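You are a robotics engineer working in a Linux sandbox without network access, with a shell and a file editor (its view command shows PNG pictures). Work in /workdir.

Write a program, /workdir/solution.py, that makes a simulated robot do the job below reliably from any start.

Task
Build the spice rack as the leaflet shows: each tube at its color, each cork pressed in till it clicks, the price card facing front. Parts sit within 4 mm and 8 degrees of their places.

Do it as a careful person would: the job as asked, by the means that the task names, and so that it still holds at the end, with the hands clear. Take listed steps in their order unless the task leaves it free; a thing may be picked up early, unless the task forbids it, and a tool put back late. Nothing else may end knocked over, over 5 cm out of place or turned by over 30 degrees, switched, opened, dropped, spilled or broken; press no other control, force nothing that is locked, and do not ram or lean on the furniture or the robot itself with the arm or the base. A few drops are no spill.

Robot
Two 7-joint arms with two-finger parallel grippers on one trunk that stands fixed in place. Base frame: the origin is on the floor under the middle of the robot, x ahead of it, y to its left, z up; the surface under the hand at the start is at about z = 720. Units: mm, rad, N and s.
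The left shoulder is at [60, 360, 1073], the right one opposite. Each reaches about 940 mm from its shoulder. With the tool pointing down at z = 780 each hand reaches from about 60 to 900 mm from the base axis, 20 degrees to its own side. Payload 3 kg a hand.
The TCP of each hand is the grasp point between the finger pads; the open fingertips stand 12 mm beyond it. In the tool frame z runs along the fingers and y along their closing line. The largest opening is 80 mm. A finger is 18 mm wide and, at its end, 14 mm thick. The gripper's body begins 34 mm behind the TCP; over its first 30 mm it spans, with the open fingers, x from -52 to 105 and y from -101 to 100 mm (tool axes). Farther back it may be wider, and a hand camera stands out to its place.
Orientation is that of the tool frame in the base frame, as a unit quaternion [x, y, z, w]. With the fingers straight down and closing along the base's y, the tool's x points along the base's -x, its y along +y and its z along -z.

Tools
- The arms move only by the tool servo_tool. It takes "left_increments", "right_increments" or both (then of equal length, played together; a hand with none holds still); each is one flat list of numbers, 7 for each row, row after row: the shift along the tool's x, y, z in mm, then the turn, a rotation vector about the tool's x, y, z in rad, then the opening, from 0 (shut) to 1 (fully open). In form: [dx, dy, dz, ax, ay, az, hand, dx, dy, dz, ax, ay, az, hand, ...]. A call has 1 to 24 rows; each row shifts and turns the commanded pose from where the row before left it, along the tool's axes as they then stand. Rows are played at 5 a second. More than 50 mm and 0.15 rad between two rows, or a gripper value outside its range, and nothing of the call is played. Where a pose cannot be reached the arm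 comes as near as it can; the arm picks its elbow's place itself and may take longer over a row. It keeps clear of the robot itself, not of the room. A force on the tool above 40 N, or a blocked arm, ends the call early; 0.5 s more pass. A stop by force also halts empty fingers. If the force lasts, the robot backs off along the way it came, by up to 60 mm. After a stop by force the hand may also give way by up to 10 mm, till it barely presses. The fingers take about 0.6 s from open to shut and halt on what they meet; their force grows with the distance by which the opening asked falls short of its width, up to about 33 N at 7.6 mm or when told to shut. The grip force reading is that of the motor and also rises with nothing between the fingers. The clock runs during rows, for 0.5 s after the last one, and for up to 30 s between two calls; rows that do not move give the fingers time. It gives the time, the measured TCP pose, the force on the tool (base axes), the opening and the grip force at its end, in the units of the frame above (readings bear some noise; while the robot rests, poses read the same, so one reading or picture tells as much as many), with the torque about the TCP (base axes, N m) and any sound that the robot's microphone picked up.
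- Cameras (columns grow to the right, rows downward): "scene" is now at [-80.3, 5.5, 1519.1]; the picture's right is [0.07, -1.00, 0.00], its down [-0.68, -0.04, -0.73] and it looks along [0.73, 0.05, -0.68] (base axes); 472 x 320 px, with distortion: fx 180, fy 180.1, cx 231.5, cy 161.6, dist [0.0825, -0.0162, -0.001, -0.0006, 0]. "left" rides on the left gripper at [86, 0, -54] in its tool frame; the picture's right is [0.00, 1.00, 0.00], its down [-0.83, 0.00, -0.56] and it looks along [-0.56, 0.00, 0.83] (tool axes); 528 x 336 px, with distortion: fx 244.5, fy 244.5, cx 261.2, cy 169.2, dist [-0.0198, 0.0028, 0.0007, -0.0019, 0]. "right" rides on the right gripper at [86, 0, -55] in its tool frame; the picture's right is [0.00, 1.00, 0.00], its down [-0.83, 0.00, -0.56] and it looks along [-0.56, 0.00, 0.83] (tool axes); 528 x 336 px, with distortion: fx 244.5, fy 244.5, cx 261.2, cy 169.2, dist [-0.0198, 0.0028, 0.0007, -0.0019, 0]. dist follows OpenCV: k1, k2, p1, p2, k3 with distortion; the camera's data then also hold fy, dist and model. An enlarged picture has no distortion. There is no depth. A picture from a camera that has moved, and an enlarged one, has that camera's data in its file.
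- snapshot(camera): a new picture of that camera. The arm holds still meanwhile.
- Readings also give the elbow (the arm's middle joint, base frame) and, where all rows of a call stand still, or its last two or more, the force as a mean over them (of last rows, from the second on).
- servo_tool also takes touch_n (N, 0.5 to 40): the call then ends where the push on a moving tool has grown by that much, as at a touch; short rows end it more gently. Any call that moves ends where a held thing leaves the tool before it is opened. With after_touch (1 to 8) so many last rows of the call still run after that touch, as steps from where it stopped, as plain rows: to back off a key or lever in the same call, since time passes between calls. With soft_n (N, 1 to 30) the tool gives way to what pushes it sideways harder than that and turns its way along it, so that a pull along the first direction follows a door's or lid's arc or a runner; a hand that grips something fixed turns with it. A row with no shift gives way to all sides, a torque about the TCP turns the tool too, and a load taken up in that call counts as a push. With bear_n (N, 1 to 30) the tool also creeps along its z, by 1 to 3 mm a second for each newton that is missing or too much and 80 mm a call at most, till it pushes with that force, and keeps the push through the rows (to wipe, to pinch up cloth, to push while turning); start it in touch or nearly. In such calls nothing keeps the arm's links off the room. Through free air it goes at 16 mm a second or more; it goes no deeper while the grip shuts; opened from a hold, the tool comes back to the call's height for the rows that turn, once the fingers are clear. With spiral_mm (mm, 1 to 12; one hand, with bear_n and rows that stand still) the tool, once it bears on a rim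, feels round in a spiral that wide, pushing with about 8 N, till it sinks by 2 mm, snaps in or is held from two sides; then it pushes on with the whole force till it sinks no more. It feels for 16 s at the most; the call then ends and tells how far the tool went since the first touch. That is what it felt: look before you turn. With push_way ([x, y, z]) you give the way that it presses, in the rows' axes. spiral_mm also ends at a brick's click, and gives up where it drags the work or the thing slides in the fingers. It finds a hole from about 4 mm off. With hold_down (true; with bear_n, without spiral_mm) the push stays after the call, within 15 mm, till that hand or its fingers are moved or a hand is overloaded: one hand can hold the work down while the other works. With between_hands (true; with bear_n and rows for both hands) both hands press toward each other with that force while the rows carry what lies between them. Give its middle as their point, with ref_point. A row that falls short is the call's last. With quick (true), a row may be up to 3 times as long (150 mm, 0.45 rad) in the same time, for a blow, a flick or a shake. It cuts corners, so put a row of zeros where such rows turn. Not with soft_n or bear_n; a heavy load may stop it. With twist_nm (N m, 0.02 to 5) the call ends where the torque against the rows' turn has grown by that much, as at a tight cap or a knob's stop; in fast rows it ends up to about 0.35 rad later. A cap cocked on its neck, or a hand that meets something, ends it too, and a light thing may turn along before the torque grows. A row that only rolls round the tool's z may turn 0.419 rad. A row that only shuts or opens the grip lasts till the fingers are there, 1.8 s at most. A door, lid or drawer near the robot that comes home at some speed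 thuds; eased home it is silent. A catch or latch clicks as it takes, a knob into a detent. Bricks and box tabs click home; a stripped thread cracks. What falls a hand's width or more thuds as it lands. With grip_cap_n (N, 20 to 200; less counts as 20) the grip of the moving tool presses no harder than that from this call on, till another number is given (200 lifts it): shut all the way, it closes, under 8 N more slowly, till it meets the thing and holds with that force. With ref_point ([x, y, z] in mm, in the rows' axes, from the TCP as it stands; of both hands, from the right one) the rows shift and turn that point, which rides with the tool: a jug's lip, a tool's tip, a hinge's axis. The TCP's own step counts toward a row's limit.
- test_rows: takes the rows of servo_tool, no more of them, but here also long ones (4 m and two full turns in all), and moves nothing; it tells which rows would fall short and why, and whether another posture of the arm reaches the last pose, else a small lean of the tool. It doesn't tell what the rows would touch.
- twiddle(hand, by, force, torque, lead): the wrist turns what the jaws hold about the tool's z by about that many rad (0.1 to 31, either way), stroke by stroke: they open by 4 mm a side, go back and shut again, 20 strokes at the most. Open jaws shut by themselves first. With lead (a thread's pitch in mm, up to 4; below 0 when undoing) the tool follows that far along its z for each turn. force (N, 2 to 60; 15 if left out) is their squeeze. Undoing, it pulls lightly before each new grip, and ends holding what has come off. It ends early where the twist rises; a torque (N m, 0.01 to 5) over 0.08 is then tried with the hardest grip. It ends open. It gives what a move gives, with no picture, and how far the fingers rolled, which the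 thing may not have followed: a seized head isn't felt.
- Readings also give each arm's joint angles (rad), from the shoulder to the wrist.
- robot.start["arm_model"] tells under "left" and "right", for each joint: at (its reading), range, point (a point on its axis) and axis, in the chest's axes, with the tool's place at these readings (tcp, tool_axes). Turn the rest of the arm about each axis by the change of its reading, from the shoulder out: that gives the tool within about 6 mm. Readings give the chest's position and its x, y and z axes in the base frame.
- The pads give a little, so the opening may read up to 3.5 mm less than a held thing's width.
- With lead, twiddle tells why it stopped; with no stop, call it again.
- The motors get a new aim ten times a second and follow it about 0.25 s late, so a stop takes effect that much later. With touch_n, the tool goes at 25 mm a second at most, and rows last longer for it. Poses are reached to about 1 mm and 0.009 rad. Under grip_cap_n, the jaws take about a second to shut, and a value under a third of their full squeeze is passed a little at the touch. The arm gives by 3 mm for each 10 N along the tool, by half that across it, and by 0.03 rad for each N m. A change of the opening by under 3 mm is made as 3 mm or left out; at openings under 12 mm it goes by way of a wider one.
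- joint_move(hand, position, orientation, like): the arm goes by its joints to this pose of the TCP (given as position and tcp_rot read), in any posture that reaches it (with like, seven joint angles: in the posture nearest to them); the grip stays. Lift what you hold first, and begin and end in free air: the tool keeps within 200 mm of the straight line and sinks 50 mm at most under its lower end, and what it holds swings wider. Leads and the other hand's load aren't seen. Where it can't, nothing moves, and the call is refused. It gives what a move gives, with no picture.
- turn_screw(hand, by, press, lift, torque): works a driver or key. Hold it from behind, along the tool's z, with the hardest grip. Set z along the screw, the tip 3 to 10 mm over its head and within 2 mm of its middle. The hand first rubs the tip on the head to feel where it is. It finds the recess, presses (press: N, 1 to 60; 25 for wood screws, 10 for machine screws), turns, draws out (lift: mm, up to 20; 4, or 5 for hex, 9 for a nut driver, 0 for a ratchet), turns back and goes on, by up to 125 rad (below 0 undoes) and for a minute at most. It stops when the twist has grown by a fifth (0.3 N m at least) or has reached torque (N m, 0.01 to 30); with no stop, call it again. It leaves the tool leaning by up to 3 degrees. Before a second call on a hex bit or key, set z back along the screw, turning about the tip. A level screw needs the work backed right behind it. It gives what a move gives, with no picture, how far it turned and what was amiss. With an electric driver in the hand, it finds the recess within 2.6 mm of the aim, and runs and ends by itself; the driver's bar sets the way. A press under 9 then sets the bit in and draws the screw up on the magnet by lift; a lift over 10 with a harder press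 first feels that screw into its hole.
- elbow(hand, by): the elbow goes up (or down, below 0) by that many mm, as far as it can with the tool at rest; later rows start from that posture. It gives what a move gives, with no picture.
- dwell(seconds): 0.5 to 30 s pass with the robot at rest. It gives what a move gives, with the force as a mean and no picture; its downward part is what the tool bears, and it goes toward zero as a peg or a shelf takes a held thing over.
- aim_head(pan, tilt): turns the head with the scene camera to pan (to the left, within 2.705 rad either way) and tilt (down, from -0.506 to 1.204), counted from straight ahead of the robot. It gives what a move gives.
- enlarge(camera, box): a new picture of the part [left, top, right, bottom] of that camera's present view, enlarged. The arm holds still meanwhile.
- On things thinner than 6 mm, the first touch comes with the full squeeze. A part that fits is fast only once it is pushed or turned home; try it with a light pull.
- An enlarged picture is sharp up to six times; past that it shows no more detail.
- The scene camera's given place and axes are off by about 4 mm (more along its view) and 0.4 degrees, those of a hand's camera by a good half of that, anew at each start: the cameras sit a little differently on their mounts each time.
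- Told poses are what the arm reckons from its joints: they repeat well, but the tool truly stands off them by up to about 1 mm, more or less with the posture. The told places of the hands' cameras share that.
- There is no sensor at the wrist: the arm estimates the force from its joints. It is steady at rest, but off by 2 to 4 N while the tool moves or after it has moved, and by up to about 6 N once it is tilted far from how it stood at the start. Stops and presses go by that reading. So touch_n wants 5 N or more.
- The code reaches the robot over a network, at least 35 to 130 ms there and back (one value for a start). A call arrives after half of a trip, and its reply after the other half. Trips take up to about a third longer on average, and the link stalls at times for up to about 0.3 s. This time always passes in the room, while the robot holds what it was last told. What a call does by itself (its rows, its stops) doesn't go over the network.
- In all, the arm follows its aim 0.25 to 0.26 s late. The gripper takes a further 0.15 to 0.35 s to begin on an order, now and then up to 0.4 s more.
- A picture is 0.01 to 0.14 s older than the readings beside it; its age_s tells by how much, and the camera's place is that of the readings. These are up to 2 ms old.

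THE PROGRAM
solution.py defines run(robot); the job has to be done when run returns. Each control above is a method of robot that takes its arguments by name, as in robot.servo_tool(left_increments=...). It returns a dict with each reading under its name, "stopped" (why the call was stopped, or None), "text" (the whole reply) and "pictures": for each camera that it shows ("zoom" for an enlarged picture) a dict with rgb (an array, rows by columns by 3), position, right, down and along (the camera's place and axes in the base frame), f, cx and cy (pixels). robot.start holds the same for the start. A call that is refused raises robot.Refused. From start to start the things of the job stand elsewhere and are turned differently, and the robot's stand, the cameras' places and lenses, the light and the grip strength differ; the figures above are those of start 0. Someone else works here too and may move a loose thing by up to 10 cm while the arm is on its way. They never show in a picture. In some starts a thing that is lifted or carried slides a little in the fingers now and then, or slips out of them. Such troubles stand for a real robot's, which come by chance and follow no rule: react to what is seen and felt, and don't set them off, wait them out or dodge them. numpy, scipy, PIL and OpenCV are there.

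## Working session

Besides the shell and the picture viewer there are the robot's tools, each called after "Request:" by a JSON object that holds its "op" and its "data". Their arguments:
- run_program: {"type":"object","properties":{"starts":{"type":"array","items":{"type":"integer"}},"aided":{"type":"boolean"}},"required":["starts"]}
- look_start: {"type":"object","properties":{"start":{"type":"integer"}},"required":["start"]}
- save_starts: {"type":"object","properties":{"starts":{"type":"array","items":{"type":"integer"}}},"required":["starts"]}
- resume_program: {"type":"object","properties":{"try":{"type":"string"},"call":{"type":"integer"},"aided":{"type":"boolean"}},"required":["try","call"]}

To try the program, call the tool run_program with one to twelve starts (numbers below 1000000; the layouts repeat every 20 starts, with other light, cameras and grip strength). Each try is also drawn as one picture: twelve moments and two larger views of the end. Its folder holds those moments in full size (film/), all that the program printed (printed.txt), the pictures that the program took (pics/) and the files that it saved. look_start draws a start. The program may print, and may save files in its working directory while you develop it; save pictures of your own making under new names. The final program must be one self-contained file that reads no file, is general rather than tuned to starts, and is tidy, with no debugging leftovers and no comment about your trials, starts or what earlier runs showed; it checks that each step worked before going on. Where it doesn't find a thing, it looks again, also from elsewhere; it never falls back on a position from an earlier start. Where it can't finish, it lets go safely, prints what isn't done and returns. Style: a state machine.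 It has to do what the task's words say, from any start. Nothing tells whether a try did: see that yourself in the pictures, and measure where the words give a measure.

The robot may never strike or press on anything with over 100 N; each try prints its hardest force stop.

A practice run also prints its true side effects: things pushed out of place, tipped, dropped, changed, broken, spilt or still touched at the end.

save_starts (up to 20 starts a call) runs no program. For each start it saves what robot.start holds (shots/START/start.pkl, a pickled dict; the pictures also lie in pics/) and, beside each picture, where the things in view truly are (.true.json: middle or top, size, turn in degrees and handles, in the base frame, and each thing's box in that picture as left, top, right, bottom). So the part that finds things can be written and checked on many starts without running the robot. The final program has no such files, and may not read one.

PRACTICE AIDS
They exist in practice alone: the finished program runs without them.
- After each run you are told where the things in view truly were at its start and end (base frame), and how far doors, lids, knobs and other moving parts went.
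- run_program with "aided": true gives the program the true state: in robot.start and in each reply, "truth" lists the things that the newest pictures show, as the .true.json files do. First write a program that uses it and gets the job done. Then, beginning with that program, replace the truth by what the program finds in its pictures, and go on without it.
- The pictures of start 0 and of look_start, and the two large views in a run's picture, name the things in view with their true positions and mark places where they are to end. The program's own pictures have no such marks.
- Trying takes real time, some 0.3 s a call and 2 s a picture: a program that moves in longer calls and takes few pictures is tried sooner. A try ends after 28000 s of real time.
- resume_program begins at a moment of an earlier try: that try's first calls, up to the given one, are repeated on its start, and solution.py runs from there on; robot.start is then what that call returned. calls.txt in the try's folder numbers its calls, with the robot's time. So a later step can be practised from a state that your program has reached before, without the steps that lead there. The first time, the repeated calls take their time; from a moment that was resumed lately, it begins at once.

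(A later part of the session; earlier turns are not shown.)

```bash
cd /workdir; ls; wc -l src/*.py; cat src/d_job.py
```

```text
__pycache__
dev
mont.py
pics
runs
shots
solution.py
src
start0
   243 src/a_geo.py
   277 src/b_vis.py
   165 src/c_arm.py
   603 src/d_job.py
  1288 src/final.py
   102 src/harness.py
     1 src/stop_survey.py
    32 src/x_drop.py
     4 src/x_j.py
     9 src/x_probe.py
    24 src/x_scen.py
  2748 total
# ---------------------------------------------------------------- the kit

@dataclass(frozen=True)
class Kind:
    name: str
    shape: Shape
    count: int
    width: float      # between the pads
    room: float       # beside each pad as the fingers come and go
    sunk: float       # how deep it stands in its holder
    symmetry: float   # the least turn about the vertical that leaves it looking the same; 0 if round
    grips: tuple      # heading against the part, pitch, and the grasp point ahead of and above its middle


ENDS = Kind("end", END, 2, 12, 10, 12, 180, ((0, 12, 2, 24), (0, 40, -10, 16)))
RAILS = Kind("rail", RAIL, 1, 52, 10, 0, 180, ((-90, 25, 0, 4), (90, 25, 0, 4)))
TUBES = Kind("tube", TUBE, 8, 22, 5, 26, 0, ((0, 30, -3, 42),))
CORKS = Kind("cork", CORK, 8, 24, 5, 10, 0, ((0, 30, -1.5, 15.5), (0, 36, -2, 15.5), (0, 22, 0, 15.5)))
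CARDS = Kind("card", CARD, 1, 60, 8, 16, 360, ((0, 45, -3, 15),))
COLOURS = {"end": WALNUT, "rail": WOOD, "cork": WOOD, "card": WHITE, **SPICES}


@dataclass(eq=False)
class Place:
    """Where a part goes; depth is its way from the mouth to the seat."""
    name: str
    kind: Kind
    pose: np.ndarray
    depth: float
    in_rack: bool = True
    attempts: int = 0

    def holds(self, pose):
        return norm(spot(pose) - spot(self.pose)) < 15

    def seats(self, pose):
        return pose is not None and norm(spot(pose) - spot(self.pose)) < 4 and angle_between(pose[:3, 2], Z) < 6


@dataclass(eq=False)
class Part:
    name: str
    kind: Kind
    pose: np.ndarray = None
    home: Place = None
    at: Place = None
    sunk: float = 0.0


@dataclass
class Transfer:
    part: Part
    goal: Place
    arm: Arm
    hold: np.ndarray    # the part in the tool's frame
    pick: np.ndarray    # the part's pose as it is taken
    seat: np.ndarray    # and as it is to end
    misses: int = 0

    @property
    def corking(self):
        return self.part.kind is CORKS and self.goal.in_rack

    @property
    def held_pose(self):
        return self.arm.pose @ self.hold

    @property
    def load(self):
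        return self.part.kind.shape, self.held_pose


class State(Enum):
    SURVEY = auto()
    CHOOSE = auto()
    SEARCH = auto()
    LOCATE = auto()
    GRASP = auto()
    CARRY = auto()
    ALIGN = auto()
    INSERT = auto()
    PRESS = auto()
    RELEASE = auto()
    TAMP = auto()
    VERIFY = auto()
    RECOVER = auto()
    INSPECT = auto()
    FINISH = auto()


TABLE_HEIGHT = 720.0
LOOKOUTS = ((540, 220, 1020), (480, 380, 1060), (620, 160, 1060))
VANTAGES = ((0, 300), (0, 320), (-25, 300), (15, 360))
TOUCH = 7.0
LOOK_HEIGHT = 55.0
MOST_MISSES = 3
BETWEEN_TUBES = (55, 45)    # headings at which the fingers pass the next tubes in the row
SEATED = 5.5


# ---------------------------------------------------------------- the job

class Builder:
    def __init__(self, robot):
        self.link = Link(robot)
        self.arms = [Arm(self.link, "left"), Arm(self.link, "right")]
        self.base = self.ground = self.job = None
        self.parts, self.places = [], []
        self.troubles = self.searches = 0
        self.in_doubt = False

    def run(self):
        state = State.SURVEY
        while state:
            try:
                state = getattr(self, state.name.lower())()
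            except Trouble as trouble:
                print(f"{state.name.lower()}: {trouble}")
                self.troubles += 1
                state = None if state is State.FINISH else State.RECOVER if self.troubles < 10 else State.FINISH
        self.report()

    # ---- looking

    @property
    def board(self):
        return spot(self.base)[2] + BASE.low[2]

    def other(self, arm):
        return self.arms[arm is self.arms[0]]

    def look(self, arm, point=None, span=np.inf):
        point = place(arm.pose, 100 * Z) if point is None else point
        picture = self.link.picture(arm.side, arm.box_around(point, span))
        return View(picture, arm.camera, arm.trim @ arm.pose, [(hand_shape(each.gap), each.pose) for each in self.arms])

    def scene(self, without=None):
        """The shapes and poses of the base and of the parts whose places are known."""
        return [(BASE, self.base)] + [(part.kind.shape, part.pose) for part in self.parts
                                      if part is not without and part.pose is not None]

    def matcher(self, part, views, floor=-np.inf):
        return Matcher(part.kind.shape, COLOURS[part.name], views, floor, self.scene(part)[1:])

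    def travel(self, arm, target):
        arm.travel(target, self.board + 165)

    def stand_by(self, arm):
        """Takes the arm to its side, from where its camera overlooks the rack."""
        station = self.base @ frame((-235, 370 * arm.sign, 210)) @ attitude(180 - 55 * arm.sign, -45)
        if norm(spot(arm.pose) - spot(station)) > 5:
            self.travel(arm, station)

    def look_down(self, arm, point, heading, height):
        pose = frame((point[0], point[1], self.board + height)) @ attitude(heading, 30) @ frame(-spot(arm.camera.mount))
        self.travel(arm, pose)
        return self.look(arm, np.array([point[0], point[1], self.board]), 0.95 * height)

    def scan(self, arm):
        """Views from above of the arm's half of the board."""
        low, high = self.ground.min(axis=0), self.ground.max(axis=0)
        middle, half = (low + high) / 2, (high - low) / 2
        swing, height = VANTAGES[self.searches % len(VANTAGES)]
        views = [self.look_down(arm, middle + half * (ahead, aside * arm.sign, 0), (heading + swing) * arm.sign, height)
                 for ahead, aside, heading in ((-0.3, 0.68, 0), (0.35, 0.68, 0), (0.3, 0.15, -45), (-0.3, 0.15, -20))]
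        self.stand_by(arm)
        return views

    def find_board(self, views):
        """Learns the board's colour in each camera; gives a grid of the points on it."""
        corners = []
        for view in views:
            mask = cv2.morphologyEx(view.board_pixels().astype(np.uint8), cv2.MORPH_OPEN, np.ones((5, 5)))
            count, labels, stats, _ = cv2.connectedComponentsWithStats(mask)
            if count < 2 or stats[1:, cv2.CC_STAT_AREA].max() < 0.03 * mask.size:
                return None
            board = labels == 1 + stats[1:, cv2.CC_STAT_AREA].argmax()
            view.camera.board = np.median(view.colours[board], axis=0)
            corners.append(view.on_plane(cv2.convexHull(np.argwhere(board)[:, ::-1])[:, 0], TABLE_HEIGHT + 10))
        low, high = np.vstack(corners).min(axis=0), np.vstack(corners).max(axis=0)
        return np.array([(x, y, 0) for x in np.arange(low[0], high[0], 4) for y in np.arange(low[1], high[1], 4)])

    def find_base(self, views, heights, rise):
        """The base's pose, its middle within the rise of one of the heights; None if it isn't seen."""
        matcher = Matcher(BASE, WOOD, views)
        points = np.vstack([self.ground[::3] + height * Z for height in heights])
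        seeds = matcher.seeds(points, [turn(Z, heading) for heading in range(-40, 41, 4)], 5)
        fits = [matcher.fit(seed, (12, 20, rise, 0, 0, 2), (5, 5, rise / 2, 0, 0, 2), count=1, grid=4) for seed in seeds]
        best = max(fits, key=lambda fit: fit.score, default=None)
        return best.pose if best and best.score > SEEN else None

    def find_standing(self, kind, views):
        """The poses of parts of this kind that stand in their holders, leaving out the known ones."""
        known = self.scene()
        height = self.board - kind.shape.low[2] + (12 if kind is RAILS else 1)
        points = self.ground + height * Z
        for shape, pose in known:
            points = points[~shape.contains(place(inv(pose), points * (1, 1, 0) + spot(pose) * Z), 8)]
        matcher = Matcher(kind.shape, COLOURS.get(kind.name), views, height + kind.shape.low[2] + kind.sunk, known)
        spin = np.degrees(8 / kind.shape.high[:2].max())
        rests = [turn(Z, heading) for heading in np.arange(-90, 90, spin)] if kind.symmetry else [np.eye(4)]
        spans = (8, 8, 0, 0, 0, spin if kind.symmetry else 0)
        guesses = [matcher.guesses(seed, frame(spot(seed)), spans, 1)[0]
                   for seed in matcher.seeds(points, rests, 5 + 4 * kind.count)]
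        slack = (3, 3, 3, 0, 0, 3 if kind.symmetry else 0)
        fits = [matcher.refine(guess, frame(spot(guess)), slack) for guess in guesses]
        poses = []
        for fit in sorted(fits, key=lambda fit: -fit.score):
            if fit.score > SEEN and not any(kind.shape.meets(shape, inv(fit.pose) @ pose, 4) for shape, pose in known):
                poses.append(fit.pose)
                known = known + [(kind.shape, fit.pose)]
        return poses

    def take_stock(self, views):
        """Looks in the views for the parts whose places aren't known."""
        for kind in (RAILS, ENDS, CARDS, CORKS, TUBES):
            missing = [part for part in self.parts if part.kind is kind and part.pose is None]
            poses = self.find_standing(kind, views)[:len(missing)] if missing else []
            if not poses:
                continue
            if kind is TUBES:
                names = name_colours([self.spice_colour(pose, views) for pose in poses], [p.name for p in missing])
                missing = [next(part for part in missing if part.name == name) for name in names]
            height = np.median([spot(pose)[2] for pose in poses])
            for part, pose in zip(missing, poses):
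                part.pose, part.sunk = raised(pose, height - spot(pose)[2]), kind.sunk
                if kind is CARDS and not self.shows_print(part.pose):
                    part.pose = part.pose @ turn(Z, 180)
                part.at = Place(part.name, kind, part.pose, kind.sunk, in_rack=False)
                part.home = part.home or part.at

    def sight(self, part, goal, views):
        """The part's pose if the views show it in the place, seated or not; else None."""
        kind = part.kind
        lean, spin = 2 * (kind is not CORKS), 2 * bool(kind.symmetry)
        floor = spot(goal.pose)[2] + kind.shape.low[2] + min(goal.depth, 12) * (kind is not RAILS)
        matcher = self.matcher(part, views, floor)
        fit = matcher.fit(raised(goal.pose, 5), (2, 2, 8, 0, 0, 0), (2, 2, 2, lean, lean, spin))
        return fit.pose if matcher.confirms(fit) else None

    def measure_hold(self, job, views):
        """Finds how the part lies in the fingers: it may have slid between the pads, or swung as well."""
        hand, matcher = job.arm.pose, self.matcher(job.part, views)
        slid = matcher.fit(job.held_pose, (16, 0, 20, 0, 0, 0), (5, 0.5, 5, 0.15, 0, 0.15), hand)
        swung = matcher.fit(job.held_pose, (16, 0, 20, 0, 22, 0), (5, 0.5, 5, 0.15, 5, 0.15), hand)
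        fit = swung if swung.score > slid.score + 1.8 / job.part.kind.shape.radius else slid
        if fit.score > SEEN:
            job.hold = inv(hand) @ fit.pose

    def sees_rack(self, arm, held=()):
        """Whether the arm sees the base in its place; trims the arm's view so that they agree."""
        view = self.look(arm, spot(self.base), 210)
        matcher = Matcher(BASE, WOOD, [view], others=[*self.scene()[1:], *held])
        fit = matcher.fit(self.base, (0, 0, 0, 0.8, 0.8, 0), (0, 0, 0, 0.4, 0.4, 0.1), view.pose, count=2)
        if fit.score > PLAINLY_SEEN:
            arm.trim = self.base @ inv(fit.pose) @ arm.trim
        return fit.score > PLAINLY_SEEN

    def find_rack(self, views):
        """Finds the rack again, which stands loose, and takes its places and parts along."""
        found = self.find_base(views, [spot(self.base)[2]], 0)
        if found is not None:
            for each in self.places + [part for part in self.parts if part.at in self.places]:
                each.pose = found @ inv(self.base) @ each.pose
            self.base = found

    def find_mouth(self, job, views):
        """Puts the cork's seat over the mouth of its tube, which leans a little in the rack."""
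        tube = min((part for part in self.parts if part.kind is TUBES and part.at in self.places),
                   key=lambda part: norm(spot(part.pose) - spot(job.seat)))
        matcher = Matcher(TUBE, COLOURS[tube.name], views, spot(tube.at.pose)[2] + 26, [*self.scene(tube)[1:], job.load])
        fit = matcher.fit(tube.at.pose, (4, 4, 0, 0, 0, 0), (3, 3, 0.7, 0, 0, 0), count=5, grid=1)
        if fit.score > SEEN:
            job.goal.pose[:2, 3] = job.seat[:2, 3] = spot(fit.pose)[:2]

    def shows_print(self, pose):
        """Whether the card's side toward the robot is the printed one, which is partly dark."""
        arm = min(self.arms, key=lambda arm: norm(spot(arm.pose) - spot(pose)))
        view = self.look(arm, spot(pose), 100)
        face = place(pose, [(-1.5, y, z) for y in range(-24, 25, 3) for z in range(-4, 19, 2)])
        ink, paper = np.percentile(view.sample(view.colours, view.project(face))[:, 2], (20, 85))
        return ink < paper - 0.3

    def read_labels(self, views):
        """The colours of the swatches on the base's front, hole by hole."""
        colours = []
        for y in HOLES:
            points = place(self.base, [(BASE.low[0], y + along, z) for along in range(-10, 11, 2) for z in (3.2, 4, 4.8)])
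            colours.append(np.mean([view.colour_at(points) for view in views if view.sees(points).all()], axis=0))
        return name_colours(colours, list(SPICES))

    def spice_colour(self, pose, views):
        points = place(pose, TUBE.core[:4])
        nearest = min(views, key=lambda view: (not view.sees(points).all(), norm((spot(view.pose) - spot(pose))[:2])))
        return nearest.colour_at(points)

    def list_places(self, labels):
        """The rack's places in the order of the leaflet's steps."""
        def seat(x, y, z):
            return self.base @ frame((x, y, BASE.high[2] + z))

        holes = dict(zip(labels, HOLES))
        return ([Place("end", ENDS, seat(ROW, y, 25), 11) for y in END_SLOTS]
                + [Place("rail", RAILS, seat(ROW, 0, 54), 11)]
                + [Place(name, TUBES, seat(ROW, holes[name], 38), 70) for name in SPICES]
                + [Place("cork", CORKS, seat(ROW, y, 90), 10) for y in HOLES]
                + [Place("card", CARDS, seat(CARD_SLOT, 0, 13), 12)])

    # ---- planning

    def open_places(self):
        return [each for each in self.places if all(part.at is not each for part in self.parts)]

    def plan(self, spares, goal):
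        """The transfer of one of the parts to the goal, or on its way there, that leaves the most room."""
        for margin in range(6, 0, -1):
            job = self.transfer(spares, goal, margin) or self.relay(spares, goal, margin)
            if job:
                return job
        return None

    def transfer(self, spares, goal, margin):
        """A transfer by an arm and a grip that reach both the part and the goal, or None."""
        for part in spares:
            for arm in sorted(self.arms, key=lambda arm: norm(spot(part.pose) - arm.shoulder)):
                for heading, pitch, ahead, above in part.kind.grips:
                    hold = inv(turn(Z, heading) @ frame((ahead, 0, above)) @ attitude(0, pitch))
                    pick = self.facing(part.pose, part, arm, hold, margin, goal.in_rack and goal.holds(part.pose))
                    seat = None if pick is None else self.facing(goal.pose, part, arm, hold, margin, goal.in_rack)
                    if seat is not None:
                        return Transfer(part, goal, arm, hold, pick, seat)
        return None

    def relay(self, spares, goal, margin):
        """A transfer to an empty holder from which the other arm can take the part on to the goal."""
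        taken = [part.at for part in self.parts]
        homes = [part.home for part in self.parts if part.name == goal.name and part.home and part.home not in taken]
        onward = (home for home in homes if self.transfer([Part(goal.name, goal.kind, home.pose)], goal, margin))
        return next(filter(None, (self.transfer(spares, home, margin) for home in onward)), None)

    def within_reach(self, arm, pose, part, margin):
        """Whether the arm gets to the pose with its hand clear of the other parts, both by the margin."""
        return arm.spare_reach(pose) > 2 * margin and not any(
            HAND_BODY.meets(shape, inv(pose) @ other, margin) for shape, other in self.scene(part))

    def facing(self, pose, part, arm, hold, margin, in_rack=False):
        """The same pose, turned within the part's symmetry so that the arm can hold it there, or None."""
        symmetry = part.kind.symmetry
        spin = arm.bearing_to(spot(pose)) - bearing(pose[:3, 0])
        if symmetry:
            spins = [symmetry * round(spin / symmetry)]
        elif in_rack:
            spins = bearing(self.base[:3, 0]) - bearing(pose[:3, 0]) - arm.sign * np.array(BETWEEN_TUBES)
        else:
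            spins = spin + np.array(sorted(range(-30, 31, 3), key=abs))
        poses = (pose @ turn(Z, spin) for spin in spins)
        return next((pose for pose in poses if self.within_reach(arm, pose @ inv(hold), part, margin)), None)

    def clear_height(self, job):
        """How high the part's foot has to be to pass over what stands near its way."""
        way = np.linspace(spot(job.pick), spot(job.seat), 20)[:, :2]
        tops = [spot(pose)[2] + job.part.kind.shape.low[2] + depth
                for pose, depth in ((job.pick, job.part.sunk), (job.seat, job.goal.depth))]
        for part in self.parts:
            if part is not job.part and part.pose is not None:
                near = norm(part.kind.shape.high[:2]) + norm(job.part.kind.shape.high[:2]) + 15
                if norm(way - spot(part.pose)[:2], axis=1).min() < near:
                    tops.append(spot(part.pose)[2] + part.kind.shape.high[2])
        return max(tops) + 25

    def holding(self):
        return self.job.arm.opening == 0 and abs(self.job.arm.gap - self.job.part.kind.width) < 4

    def short_of_seat(self):
        return spot(self.job.held_pose)[2] - spot(self.job.seat)[2]

    def press_till_click(self):
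        for force in (22, 30):
            if not self.job.arm.clicked:
                self.job.arm.feel(-40 * Z, force, 2)

    def let_go(self):
        arm, kind = self.job.arm, self.job.part.kind
        arm.grip(kind.width + 2 * kind.room)
        arm.go(raised(arm.aim, LOOK_HEIGHT), 15)

    # ---- the states

    def survey(self):
        for x, y, z in LOOKOUTS:
            for arm in sorted(self.arms, key=lambda arm: arm.sign * spot(arm.pose)[1]):
                arm.travel(frame((x, arm.sign * y, z)) @ attitude(180, -10), z)
            wide = [self.look(arm) for arm in self.arms]
            self.ground = self.find_board(wide)
            self.base = None if self.ground is None else self.find_base(wide, TABLE_HEIGHT + np.array([0, 18, 36]), 12)
            if self.base is not None:
                break
        else:
            return State.FINISH
        fronts = [self.look(arm, spot(self.base), 250) for arm in self.arms]
        for arm in self.arms:
            self.stand_by(arm)
        sides, tops = [self.look(arm, spot(self.base), 210) for arm in self.arms], []
        for arm in self.arms:
            views = self.scan(arm)
            centre_camera(arm.camera, views)
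            tops += views
        self.base = calibrate([arm.camera for arm in self.arms], fronts + sides + tops, self.base)
        self.places = self.list_places(self.read_labels(fronts))
        self.parts = [Part(each.name, each.kind) for each in self.places]
        self.take_stock(tops)
        return State.CHOOSE

    def choose(self):
        if not self.open_places():
            return State.INSPECT
        if self.in_doubt:
            return State.SEARCH
        goal = self.open_places()[0]
        goal.attempts += 1
        if goal.attempts > 6:
            return State.FINISH
        spares = sorted((part for part in self.parts
                         if part.name == goal.name and part.pose is not None and part.at not in self.places),
                        key=lambda part: abs(spot(inv(goal.pose) @ part.pose)[1]))
        self.job = self.plan([part for part in spares if goal.holds(part.pose)] or spares, goal)
        if self.job is None:
            return State.SEARCH
        return State.TAMP if self.job.corking and goal.seats(self.job.pick) else State.LOCATE

    def search(self):
        self.searches, self.in_doubt = self.searches + 1, False
        for arm in self.arms:
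            self.stand_by(arm)
        views = [view for arm in self.arms for view in self.scan(arm)]
        self.find_rack(views)
        self.take_stock(views)
        goal = self.open_places()[0]
        for part in [part for part in self.parts if part.name == goal.name and part.pose is None][:1]:
            part.pose, part.sunk = self.sight(part, goal, views), goal.depth
            if part.kind is not CORKS and goal.seats(part.pose):
                part.at = goal
        return State.CHOOSE

    def locate(self):
        job = self.job
        part, arm, kind = job.part, job.arm, job.part.kind
        self.stand_by(self.other(arm))
        arm.opening = min(kind.width + 2 * kind.room + 6, arm.FULL_GAP)
        self.travel(arm, raised(job.pick @ inv(job.hold), LOOK_HEIGHT))
        view = self.look(arm, spot(part.pose), 2 * kind.shape.high[:2].max() + 60)
        spin = 3 if kind.symmetry else 0
        matcher = self.matcher(part, [view], spot(part.pose)[2] + kind.shape.low[2] + part.sunk)
        fit = matcher.fit(job.pick, (8, 8, 0, 0, 0, spin), (3, 3, 0.5, 0, 0, spin))
        if not matcher.confirms(fit):
            part.pose = part.at = self.job = None
            return State.SEARCH
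        part.pose = job.pick = fit.pose
        if part.at:
            part.at.pose = fit.pose
        return State.GRASP

    def grasp(self):
        job = self.job
        arm, target = job.arm, job.pick @ inv(job.hold)
        arm.go(raised(target, 30), 20)
        touched = arm.feel(spot(target) - spot(arm.aim), 10, 3)
        if touched and norm(spot(arm.pose) - spot(target)) > 3:
            raise Trouble(f"the fingers met something at the {job.part.name}")
        grasped = arm.pose
        arm.grip(0, grip_cap_n=20 if job.part.kind is CARDS else 200)
        if not self.holding():
            raise Trouble(f"the fingers missed the {job.part.name}")
        job.hold = frame((spot(inv(grasped) @ job.pick) - spot(job.hold)) * (1, 0, 1)) @ job.hold
        job.part.pose = job.part.at = None
        return State.CARRY

    def carry(self):
        job = self.job
        job.arm.go(raised(job.arm.aim, job.part.sunk + 8), 8)
        height = self.clear_height(job) - job.part.kind.shape.low[2] + spot(inv(job.hold))[2]
        clear_of_mouth = frame(-15 * job.corking * X)
        job.arm.travel(raised(job.seat, job.goal.depth + 25) @ clear_of_mouth @ inv(job.hold), height)
        return State.ALIGN

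    def align(self):
        job = self.job
        arm, shape = job.arm, job.part.kind.shape
        if not self.holding():
            raise Trouble(f"the {job.part.name} has left the fingers")
        if job.goal.in_rack and not self.sees_rack(self.other(arm), [job.load]) and job.goal.attempts % 2:
            job.misses = MOST_MISSES
        centre, span = spot(job.held_pose) - 12 * job.corking * Z, 2 * shape.radius + 50
        views = [self.look(arm, centre, span - 2 * shape.high[2]),
                 self.look(self.other(arm), centre, min(span + 20 * job.corking, 230))]
        self.measure_hold(job, views)
        if job.corking:
            self.find_mouth(job, views)
        if job.misses < MOST_MISSES and self.within_reach(arm, job.seat @ inv(job.hold), job.part, 0):
            return State.INSERT
        home = self.facing(job.part.home.pose, job.part, arm, job.hold, 0)
        if job.goal is job.part.home or home is None:
            return State.FINISH
        job.pick, job.seat, job.goal, job.misses = job.seat, home, job.part.home, 0
        self.in_doubt = True
        return State.CARRY

    def insert(self):
        job = self.job
        arm, kind = job.arm, job.part.kind
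        nudge = place(turn(Z, 140 * (job.misses + 2 * job.goal.attempts)), 0.6 * job.misses * X)
        above = frame(nudge) @ raised(job.seat, job.goal.depth + 5)
        arm.settle(above @ inv(job.hold), place(above, kind.shape.low * Z))
        arm.clicked = False
        arm.feel(-Z * (self.short_of_seat() + 4), TOUCH)
        if self.holding() and self.short_of_seat() > SEATED and not job.corking:
            arm.spiral(4, 8)
        if not self.holding():
            raise Trouble(f"the {job.part.name} has left the fingers")
        if self.short_of_seat() < SEATED:
            return State.PRESS if job.corking else State.RELEASE
        job.misses += 1
        arm.go(raised(arm.aim, job.goal.depth + 5 - self.short_of_seat()), 8)
        return State.CARRY

    def press(self):
        self.press_till_click()
        return State.RELEASE

    def release(self):
        job = self.job
        self.let_go()
        job.part.pose, job.part.sunk = job.seat, job.goal.depth
        if not job.goal.in_rack:
            job.part.home = job.goal
        return State.TAMP if job.corking and not job.arm.clicked else State.VERIFY

    def tamp(self):
        """Presses a cork that hasn't clicked yet with the shut fingertips."""
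        job, arm = self.job, self.job.arm
        self.stand_by(self.other(arm))
        arm.grip(0)
        arm.clicked = False
        self.travel(arm, frame(place(job.seat, 45 * Z), (job.seat @ inv(job.hold))[:3, :3]))
        self.press_till_click()
        arm.go(raised(arm.aim, LOOK_HEIGHT), 15)
        arm.grip(arm.FULL_GAP / 2)
        if not arm.clicked:
            print("a cork was pressed in, but no click was heard")
        return State.VERIFY

    def verify(self):
        job, part = self.job, self.job.part
        if job.corking and job.arm.clicked:
            part.at = job.goal
        else:
            span = min(2 * part.kind.shape.radius + 40, 230)
            part.pose = self.sight(part, job.goal, [self.look(arm, spot(job.seat), span) for arm in self.arms])
            part.at = job.goal if job.goal.seats(part.pose) else None
        self.job = None
        return State.CHOOSE

    def recover(self):
        """Goes on with a part that is still held; else backs off and looks for it again."""
        for arm in self.arms:
            arm.aim = arm.pose
        if self.job and self.holding():
            self.job.misses += 1
            return State.CARRY
        if self.job:
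            self.let_go()
            self.job = None
        return State.CHOOSE if self.parts else State.SURVEY

    def inspect(self):
        """A last look at the parts that show on the finished rack."""
        for arm in self.arms:
            self.stand_by(arm)
        if all([self.sees_rack(arm) for arm in self.arms]):
            views = [self.look(arm, place(self.base, (0, 70 * arm.sign, 60)), 200) for arm in self.arms]
            for part in self.parts:
                if part.kind in (CORKS, CARDS) and self.sight(part, part.at, views) is None:
                    part.pose = part.at = None
        return State.CHOOSE if self.open_places() else State.FINISH

    def finish(self):
        job = self.job
        if job and self.holding():
            self.travel(job.arm, raised(frame(spot(job.part.home.pose), job.seat[:3, :3]), 60) @ inv(job.hold))
            job.arm.feel(-80 * Z, TOUCH)
            self.let_go()
        if self.base is not None:
            for arm in self.arms:
                self.stand_by(arm)
        return None

    def report(self):
        missing = [each.name for each in self.open_places()] if self.places else ["everything"]
        print("not done: " + ", ".join(missing) if missing else "the rack is built")


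def run(robot):
    Builder(robot).run()
```

```bash
cd /workdir; cat src/a_geo.py src/c_arm.py
```

```text
"""Builds the spice rack in the leaflet's order: ends, rail, tubes, corks, price card.

Every part is found and measured by fitting its outline to the hand cameras' pictures.
While one hand carries a part, the other looks at it from the side, so that a part which
has slid in the fingers is still set in straight.  Lengths are in mm, angles in degrees.
"""
import itertools
from copy import copy
from dataclasses import dataclass
from enum import Enum, auto
from functools import cached_property

import cv2
import numpy as np
from numpy.linalg import inv, norm
from scipy.ndimage import map_coordinates
from scipy.optimize import least_squares, linear_sum_assignment
from scipy.spatial.transform import Rotation

X, Y, Z = np.eye(3)


# ---------------------------------------------------------------- poses (4 x 4 matrices)

def frame(position=(0, 0, 0), axes=np.eye(3)):
    pose = np.eye(4)
    pose[:3, :3], pose[:3, 3] = axes, position
    return pose


def turn(axis, degrees=1.0):
    return frame(axes=Rotation.from_rotvec(np.multiply(axis, degrees), degrees=True).as_matrix())


def moved(pose, step, basis):
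    """The pose after a step (shift, then rotation vector) along and about the basis' axes."""
    return basis @ frame(step[:3]) @ turn(step[3:]) @ inv(basis) @ pose


def raised(pose, height):
    return frame(height * Z) @ pose


def place(pose, points):
    return np.asarray(points, float) @ pose[:3, :3].T + pose[:3, 3]


def spot(pose):
    return pose[:3, 3]


def unit(vectors):
    return vectors / np.maximum(norm(vectors, axis=-1, keepdims=True), 1e-9)


def bearing(vector):
    return np.degrees(np.arctan2(vector[1], vector[0]))


def angle_between(a, b):
    return np.degrees(np.arccos(np.clip(a @ b, -1, 1)))


def rotation_vector(pose):
    return Rotation.from_matrix(pose[:3, :3]).as_rotvec(degrees=True)


def wrapped(degrees, period=360):
    return (degrees + period / 2) % period - period / 2


def attitude(heading, pitch):
    """Fingers down, camera toward the heading; a positive pitch lifts the camera's side."""
    return turn(Z, heading) @ turn(Y, -pitch) @ turn(X, 180)


# ---------------------------------------------------------------- shapes
# An outline is an array of rows: point, direction of the edge, and the way out of the
# shape's colour (zero where the edge is no part of the coloured silhouette).

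def line(start, end, outward=(0, 0, 0)):
    start, end = np.asarray(start, float), np.asarray(end, float)
    length = norm(end - start)
    count = int(np.clip(length / 3, 1, 24))
    points = start + np.outer((np.arange(count) + 1) / (count + 1), end - start)
    return np.hstack([points, np.tile([*(end - start) / length, *outward], (count, 1))])


def ring(centre, diameter, count=24):
    angles = np.arange(count) * 2 * np.pi / count
    radial = np.stack([np.cos(angles), np.sin(angles), 0 * angles], axis=1)
    return np.hstack([centre + radial * diameter / 2, np.cross(Z, radial), 0 * radial])


def oblong(centre, depth, width):
    corners = [np.add(centre, (a * depth / 2, b * width / 2, 0))
               for a, b in ((-1, -1), (1, -1), (1, 1), (-1, 1))]
    return np.vstack([line(corners[i - 1], corners[i]) for i in range(4)])


class Box:
    clear = False

    def __init__(self, centre, size):
        self.centre, self.half = np.array(centre, float), np.array(size, float) / 2

    def contains(self, points, margin=0.0):
        return (abs(points - self.centre) < self.half + margin).all(axis=-1)

    def outline(self, eye):
        rows = []
        for along, first, second in ((X, Y, Z), (Y, Z, X), (Z, X, Y)):
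            for a, b in itertools.product((first, -first), (second, -second)):
                middle = self.centre + (a + b) * self.half
                facing = [(eye - middle) @ side > 0 for side in (a, b)]
                if any(facing):
                    outward = 0 * a if all(facing) else b if facing[0] else a
                    rows.append(line(middle - along * self.half, middle + along * self.half, outward))
        return np.vstack(rows) if rows else np.empty((0, 9))


class Cylinder:
    def __init__(self, bottom, top, diameter, clear=False):
        self.centre = Z * (bottom + top) / 2
        self.half = np.array([diameter, diameter, top - bottom]) / 2
        self.clear = clear

    def contains(self, points, margin=0.0):
        offset = points - self.centre
        return ((norm(offset[..., :2], axis=-1) < self.half[0] + margin)
                & (abs(offset[..., 2]) < self.half[2] + margin))

    def outline(self, eye):
        radius, rows = self.half[0], []
        for cap in (Z, -Z):
            middle = self.centre + cap * self.half
            rim = ring(middle, 2 * radius)
            radial = (rim[:, :3] - middle) / radius
            wall_seen = ((eye - rim[:, :3]) * radial).sum(axis=1) > 0
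            cap_seen = (eye - middle) @ cap > 0
            rim[:, 6:] = (radial if cap_seen else cap) * (wall_seen != cap_seen)[:, None]
            rows.append(rim[wall_seen | cap_seen])
        distance = norm(eye[:2])
        if distance > radius:
            for side in (-1, 1):
                radial = turn(Z, bearing(eye) + side * np.degrees(np.arccos(radius / distance)))[:3, 0]
                middle = self.centre + radius * radial
                rows.append(line(middle - Z * self.half, middle + Z * self.half, radial))
        rows = np.vstack(rows)
        rows[:, 6:] *= not self.clear
        return rows


class Shape:
    """Solids, the edges of holes in their top, and core points that show the shape's colour."""

    def __init__(self, solids, marks=(), core=()):
        self.solids, self.marks, self.core = solids, list(marks), np.reshape(core, (-1, 3))
        self.low = np.min([s.centre - s.half for s in solids], axis=0)
        self.high = np.max([s.centre + s.half for s in solids], axis=0)
        self.radius = norm(np.maximum(-self.low, self.high))

    @cached_property
    def edge_points(self):
        return np.vstack([solid.outline(np.full(3, far))[:, :3] for solid in self.solids for far in (-1e3, 1e3)])

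    def meets(self, other, pose, margin):
        """Whether the other shape, at this pose in the own frame, comes within the margin."""
        return norm(spot(pose)) < self.radius + other.radius + margin and (
            self.contains(place(pose, other.edge_points), margin).any()
            or other.contains(place(inv(pose), self.edge_points), margin).any())

    def contains(self, points, margin=0.0):
        return np.any([solid.contains(points, margin) for solid in self.solids], axis=0)

    def hides(self, points, eye):
        rays = unit(eye - points)
        nearest = -(points * rays).sum(axis=1)
        close = (norm(points + nearest[:, None] * rays, axis=1) < self.radius) & (nearest > -self.radius)
        hidden = np.zeros(len(points), bool)
        if close.any():
            steps = np.maximum(nearest[close, None] + np.linspace(-1, 1, 60) * self.radius, 1.0)
            samples = points[close, None] + steps[..., None] * rays[close, None]
            hidden[close] = np.any([solid.contains(samples, -0.3) for solid in self.solids if not solid.clear], axis=(0, 2))
        return hidden

    def outline(self, eye):
        rows = np.vstack([solid.outline(eye) for solid in self.solids]
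                         + [mark for mark in self.marks if eye[2] > mark[0, 2]])
        rows = rows[~self.hides(rows[:, :3], eye)]
        beyond = rows[:, :3] + rows[:, 6:]
        rows[self.contains(beyond, 0.1) | self.hides(beyond, eye), 6:] = 0
        return rows


PALM = [Box((0, 0, -47), (38, 204, 26)), Box((0, 0, -90), (62, 204, 60)), Box((-39, 0, -67), (26, 40, 42))]
HAND_BODY = Shape(PALM + [Box((88, 0, -58), (34, 44, 42))])


def fingers(gap):
    return [Box((0, side * (gap / 2 + out), z), (19, thick, length))
            for side in (-1, 1) for out, thick, z, length in ((7, 15, 1.5, 22), (20, 14, -22, 26))]


def hand_shape(gap):
    return Shape(fingers(gap) + PALM)


class Fingertips(Shape):
    """The open fingers as their own camera sees them: the edges of the black pads and white backs."""
    EDGES = ((40, 9.6, 53, 9.6), (40, -5.1, 50, -5.1), (49.1, 9, 49.1, -5), (54.2, 9, 54.2, -5))

    def outline(self, eye):
        return np.vstack([line((9, side * y0, z0), (9, side * y1, z1)) for y0, z0, y1, z1 in self.EDGES for side in (-1, 1)])


FINGERTIPS = Fingertips(fingers(80))
HOLES = 34.0 * (3.5 - np.arange(8))
END_SLOTS = (-152.0, 152.0)
ROW, CARD_SLOT = 12.0, -30.0

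BASE = Shape([Box((0, 0, 0), (86, 332, 18))],
             [ring((ROW, y, 9), 23.5, 12) for y in HOLES]
             + [oblong((ROW, y, 9), 31.5, 13.3) for y in END_SLOTS] + [oblong((CARD_SLOT, 0, 9), 4.2, 62)],
             [(x, y, 9) for x in (-36, -12, 36) for y in (-158, -100, -50, 50, 100, 158)])
RAIL = Shape([Box((0, 0, 0), (52, 332, 8))],
             [ring((0, y, 4), 23.8, 12) for y in HOLES] + [oblong((0, y, 4), 32, 13.5) for y in END_SLOTS],
             [(x, y, 4) for x in (-20, 20) for y in (-160, -100, -35, 35, 100, 160)])
END = Shape([Box((0, 0, 0), (52, 12, 50)), Box((0, 0, 30.5), (30, 12, 11)), Box((0, 0, -30.5), (30, 12, 11))],
            core=[(x, 0, z) for x in (-21, 0, 21) for z in (0, 21)])
TUBE = Shape([Cylinder(-50, 35, 22), Cylinder(35, 50, 22, clear=True)], [ring(35 * Z, 17.4), ring(50 * Z, 17.4)],
             [(x, y, 31) for x in (-3, 3) for y in (-3, 3)] + [(0, 0, z) for z in range(-16, 25, 8)])
CORK = Shape([Cylinder(-2, 11, 24.2), Cylinder(-12, -2, 16.6)], [ring(12 * Z, 22)],
             [(x, y, 8) for x in (-6, 6) for y in (-6, 6)])
CARD = Shape([Box((0, 0, 0), (3, 60, 50))], core=[(0, y, z) for y in (-26, 0, 26) for z in (-5, 24.5)])

# Colours: log(red / green), log(blue / green) and log brightness, all less the green board's.
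WOOD, WALNUT, WHITE = (0.58, -0.17, 0.45), (0.66, -0.05, 0.0), (0.34, 0.14, 0.5)
SPICES = {"yellow": (0.68, -0.92, 0.0), "red": (1.3, -0.03, -0.35), "green": (0.04, -0.7, -0.15),
          "cream": (0.42, 0.0, 0.55), "brown": (0.69, -0.03, -0.45), "pink": (0.6, 0.15, 0.55),
          "black": (0.35, 0.18, -0.6), "purple": (0.92, 0.65, -0.3)}


# ---------------------------------------------------------------- moving

class Trouble(Exception):
    """A move was refused, stopped or fell short."""


class Link:
    """The robot's controls and their newest readings."""

    def __init__(self, robot):
        self.robot, self.readings = robot, robot.start

    def move(self, control, **arguments):
        try:
            self.readings = getattr(self.robot, control)(**arguments)
        except self.robot.Refused as refusal:
            raise Trouble(str(refusal)) from refusal
        return self.readings

    def picture(self, side, box):
        reply = self.robot.enlarge(camera=side, box=box)
        self.readings = {**self.readings, **reply}
        return reply["pictures"]["zoom"]


class Arm:
    ROWS, ROW_TURN, FULL_GAP = 24, 8.0, 80.0
    PAUSE = [[0] * 6] * 2
    ROLLED_OVER = 2.0    # rad of the forearm's joint, past which the wrist may meet its limits
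    WRIST, WRIST_OFFSET, STRETCH = 207.0, 88.0, 719.0

    def __init__(self, link, side):
        self.link, self.side = link, side
        self.sign = 1 if side == "left" else -1
        start = link.readings
        self.shoulder = np.add(start["chest position"], start["arm_model"][side]["point"][0])
        picture = start["pictures"][side]
        axes = Rotation.from_matrix(np.transpose([picture[key] for key in ("right", "down", "along")]))
        self.camera = Camera(inv(self.pose) @ frame(picture["position"], axes.as_matrix()))
        self.lens = View(picture, self.camera, self.pose)
        self.aim, self.opening, self.first_joints = self.pose, self.FULL_GAP, self.joints
        self.trim = np.eye(4)    # the error of the told pose, as far as it is known while the arm rests
        self.clicked = False

    @property
    def pose(self):
        readings = self.link.readings
        return frame(readings[self.side + "_position"], Rotation.from_quat(readings[self.side + "_tcp_rot"]).as_matrix())

    @property
    def gap(self):
        return self.link.readings[self.side + "_finger_gap"]

    @property
    def joints(self):
        return self.link.readings[self.side + "_joint angles"]

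    def bearing_to(self, point):
        return bearing(point - self.shoulder)

    def spare_reach(self, pose):
        """How much farther the arm could stretch at this pose."""
        fingers = pose[:3, 2]
        wrist = spot(pose) - self.WRIST * fingers - self.shoulder
        return self.STRETCH - np.hypot(wrist @ fingers, norm(np.cross(wrist, fingers)) - self.WRIST_OFFSET)

    def coordinates(self, pose):
        """Position, lean from the vertical and twist about it, the twist wound within the wrist's range."""
        lean = unit(np.cross(-Z, pose[:3, 2])) * angle_between(-Z, pose[:3, 2])
        twist = bearing(-(turn(-lean) @ pose)[:3, 0])
        middle = self.bearing_to(spot(pose)) - 55 * self.sign
        return np.array([*spot(pose), *lean, middle + wrapped(twist - middle)])

    def rows_to(self, target, step):
        start, end = self.coordinates(self.aim), self.coordinates(target)
        change = end - start
        count = int(max(norm(change[:3]) / step, (norm(change[3:6]) + abs(change[6])) / self.ROW_TURN)) + 1
        poses = [frame(c[:3]) @ turn(c[3:6]) @ attitude(c[6] + 180, 0) for c in np.linspace(start, end, count + 1)]
        steps = [inv(before) @ after for before, after in zip(poses, poses[1:])]
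        return [[*spot(s), *np.radians(rotation_vector(s))] for s in steps]

    def play(self, rows, **options):
        """Plays rows of increments; tells whether something stopped them."""
        self.trim = np.eye(4)
        for first in range(0, len(rows), self.ROWS):
            flat = [float(v) for row in rows[first:first + self.ROWS] for v in (*row, self.opening / self.FULL_GAP)]
            reply = self.link.move("servo_tool", **{self.side + "_increments": flat}, **options)
            sounds = [text for text in reply["text"].splitlines() if text.startswith("heard")]
            self.clicked |= any("snap" in sound or "click" in sound for sound in sounds)
            if reply["stopped"]:
                return True
        return False

    def reckon(self, target):
        """Updates the estimate of the commanded pose; tells whether the tool is at the target."""
        error = inv(target) @ self.pose
        arrived = norm(spot(error)) < 3 and norm(rotation_vector(error)) < 2
        self.aim = target @ frame(0.4 * spot(error)) @ turn(0.4 * rotation_vector(error)) if arrived else self.pose
        return arrived

    def go(self, target, step=45.0, exact=True):
        for _ in range(2):
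            stopped = self.play(self.rows_to(target, step) + self.PAUSE)
            arrived = self.reckon(target)
            if stopped:
                raise Trouble(self.link.readings["stopped"])
            if arrived or (not exact and norm(spot(self.pose) - spot(target)) < 20):
                return
        raise Trouble(f"the {self.side} hand does not reach {np.round(spot(target))}")

    def settle(self, target, point):
        """Goes to the target and trims till the point, which rides with the tool, is there as well."""
        self.go(target, 12.0)
        for _ in range(3):
            miss = point - place(self.pose @ inv(target), point)
            if norm(miss[:2]) < 0.35:
                break
            self.aim = frame(miss) @ self.aim
            self.play([[*miss @ self.pose[:3, :3], 0, 0, 0]])

    def feel(self, shift, force, step=3.0):
        """Moves by the shift till the push has grown by the force; tells whether it did."""
        target = frame(shift) @ self.aim
        touched = self.play(self.rows_to(target, step), touch_n=force)
        self.aim = frame(spot(self.pose), target[:3, :3]) if touched else target
        return touched

    def spiral(self, width, force):
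        """Feels round for a hole under the held part and pushes the part down into it."""
        self.play(self.PAUSE, spiral_mm=width, bear_n=force, push_way=(-Z @ self.pose[:3, :3]).tolist())
        self.aim = frame(spot(self.pose), self.aim[:3, :3])

    def grip(self, opening, **options):
        self.opening = opening
        self.play(self.PAUSE, **options)

    def unwind(self, height):
        """Takes the arm aside, high above the work, and back to its first posture."""
        self.play(self.rows_to(raised(self.aim, max(height - spot(self.aim)[2], 0)), 30) + self.PAUSE)
        aside = frame((520, 330 * self.sign, height)) @ attitude(180, 0)
        self.link.move("joint_move", hand=self.side, position=spot(aside).tolist(), like=self.first_joints,
                       orientation=Rotation.from_matrix(aside[:3, :3]).as_quat().tolist())
        self.reckon(aside)

    def travel(self, target, height):
        """Up to the height, across, and down to the target."""
        if abs(self.joints[4]) > self.ROLLED_OVER:
            self.unwind(height + 110)
        here = self.aim
        if norm(spot(target)[:2] - spot(here)[:2]) > 20:
            if spot(here)[2] < height - 5:
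                self.go(raised(here, height - spot(here)[2]), exact=False)
            if spot(target)[2] < height - 5:
                self.go(raised(target, height - spot(target)[2]), exact=False)
        self.go(target)

    def box_around(self, point, span):
        """The part of the camera's picture that shows so many mm around the point."""
        self.lens.hand = self.pose
        size = self.lens.size
        half = size / 2 * np.clip(span / self.lens.pixel_size(point) / size[1], 1 / 6, 1)
        middle = np.clip(self.lens.project(point), half, size - half)
        return [int(round(value)) for value in (*middle - half, *middle + half)]
```

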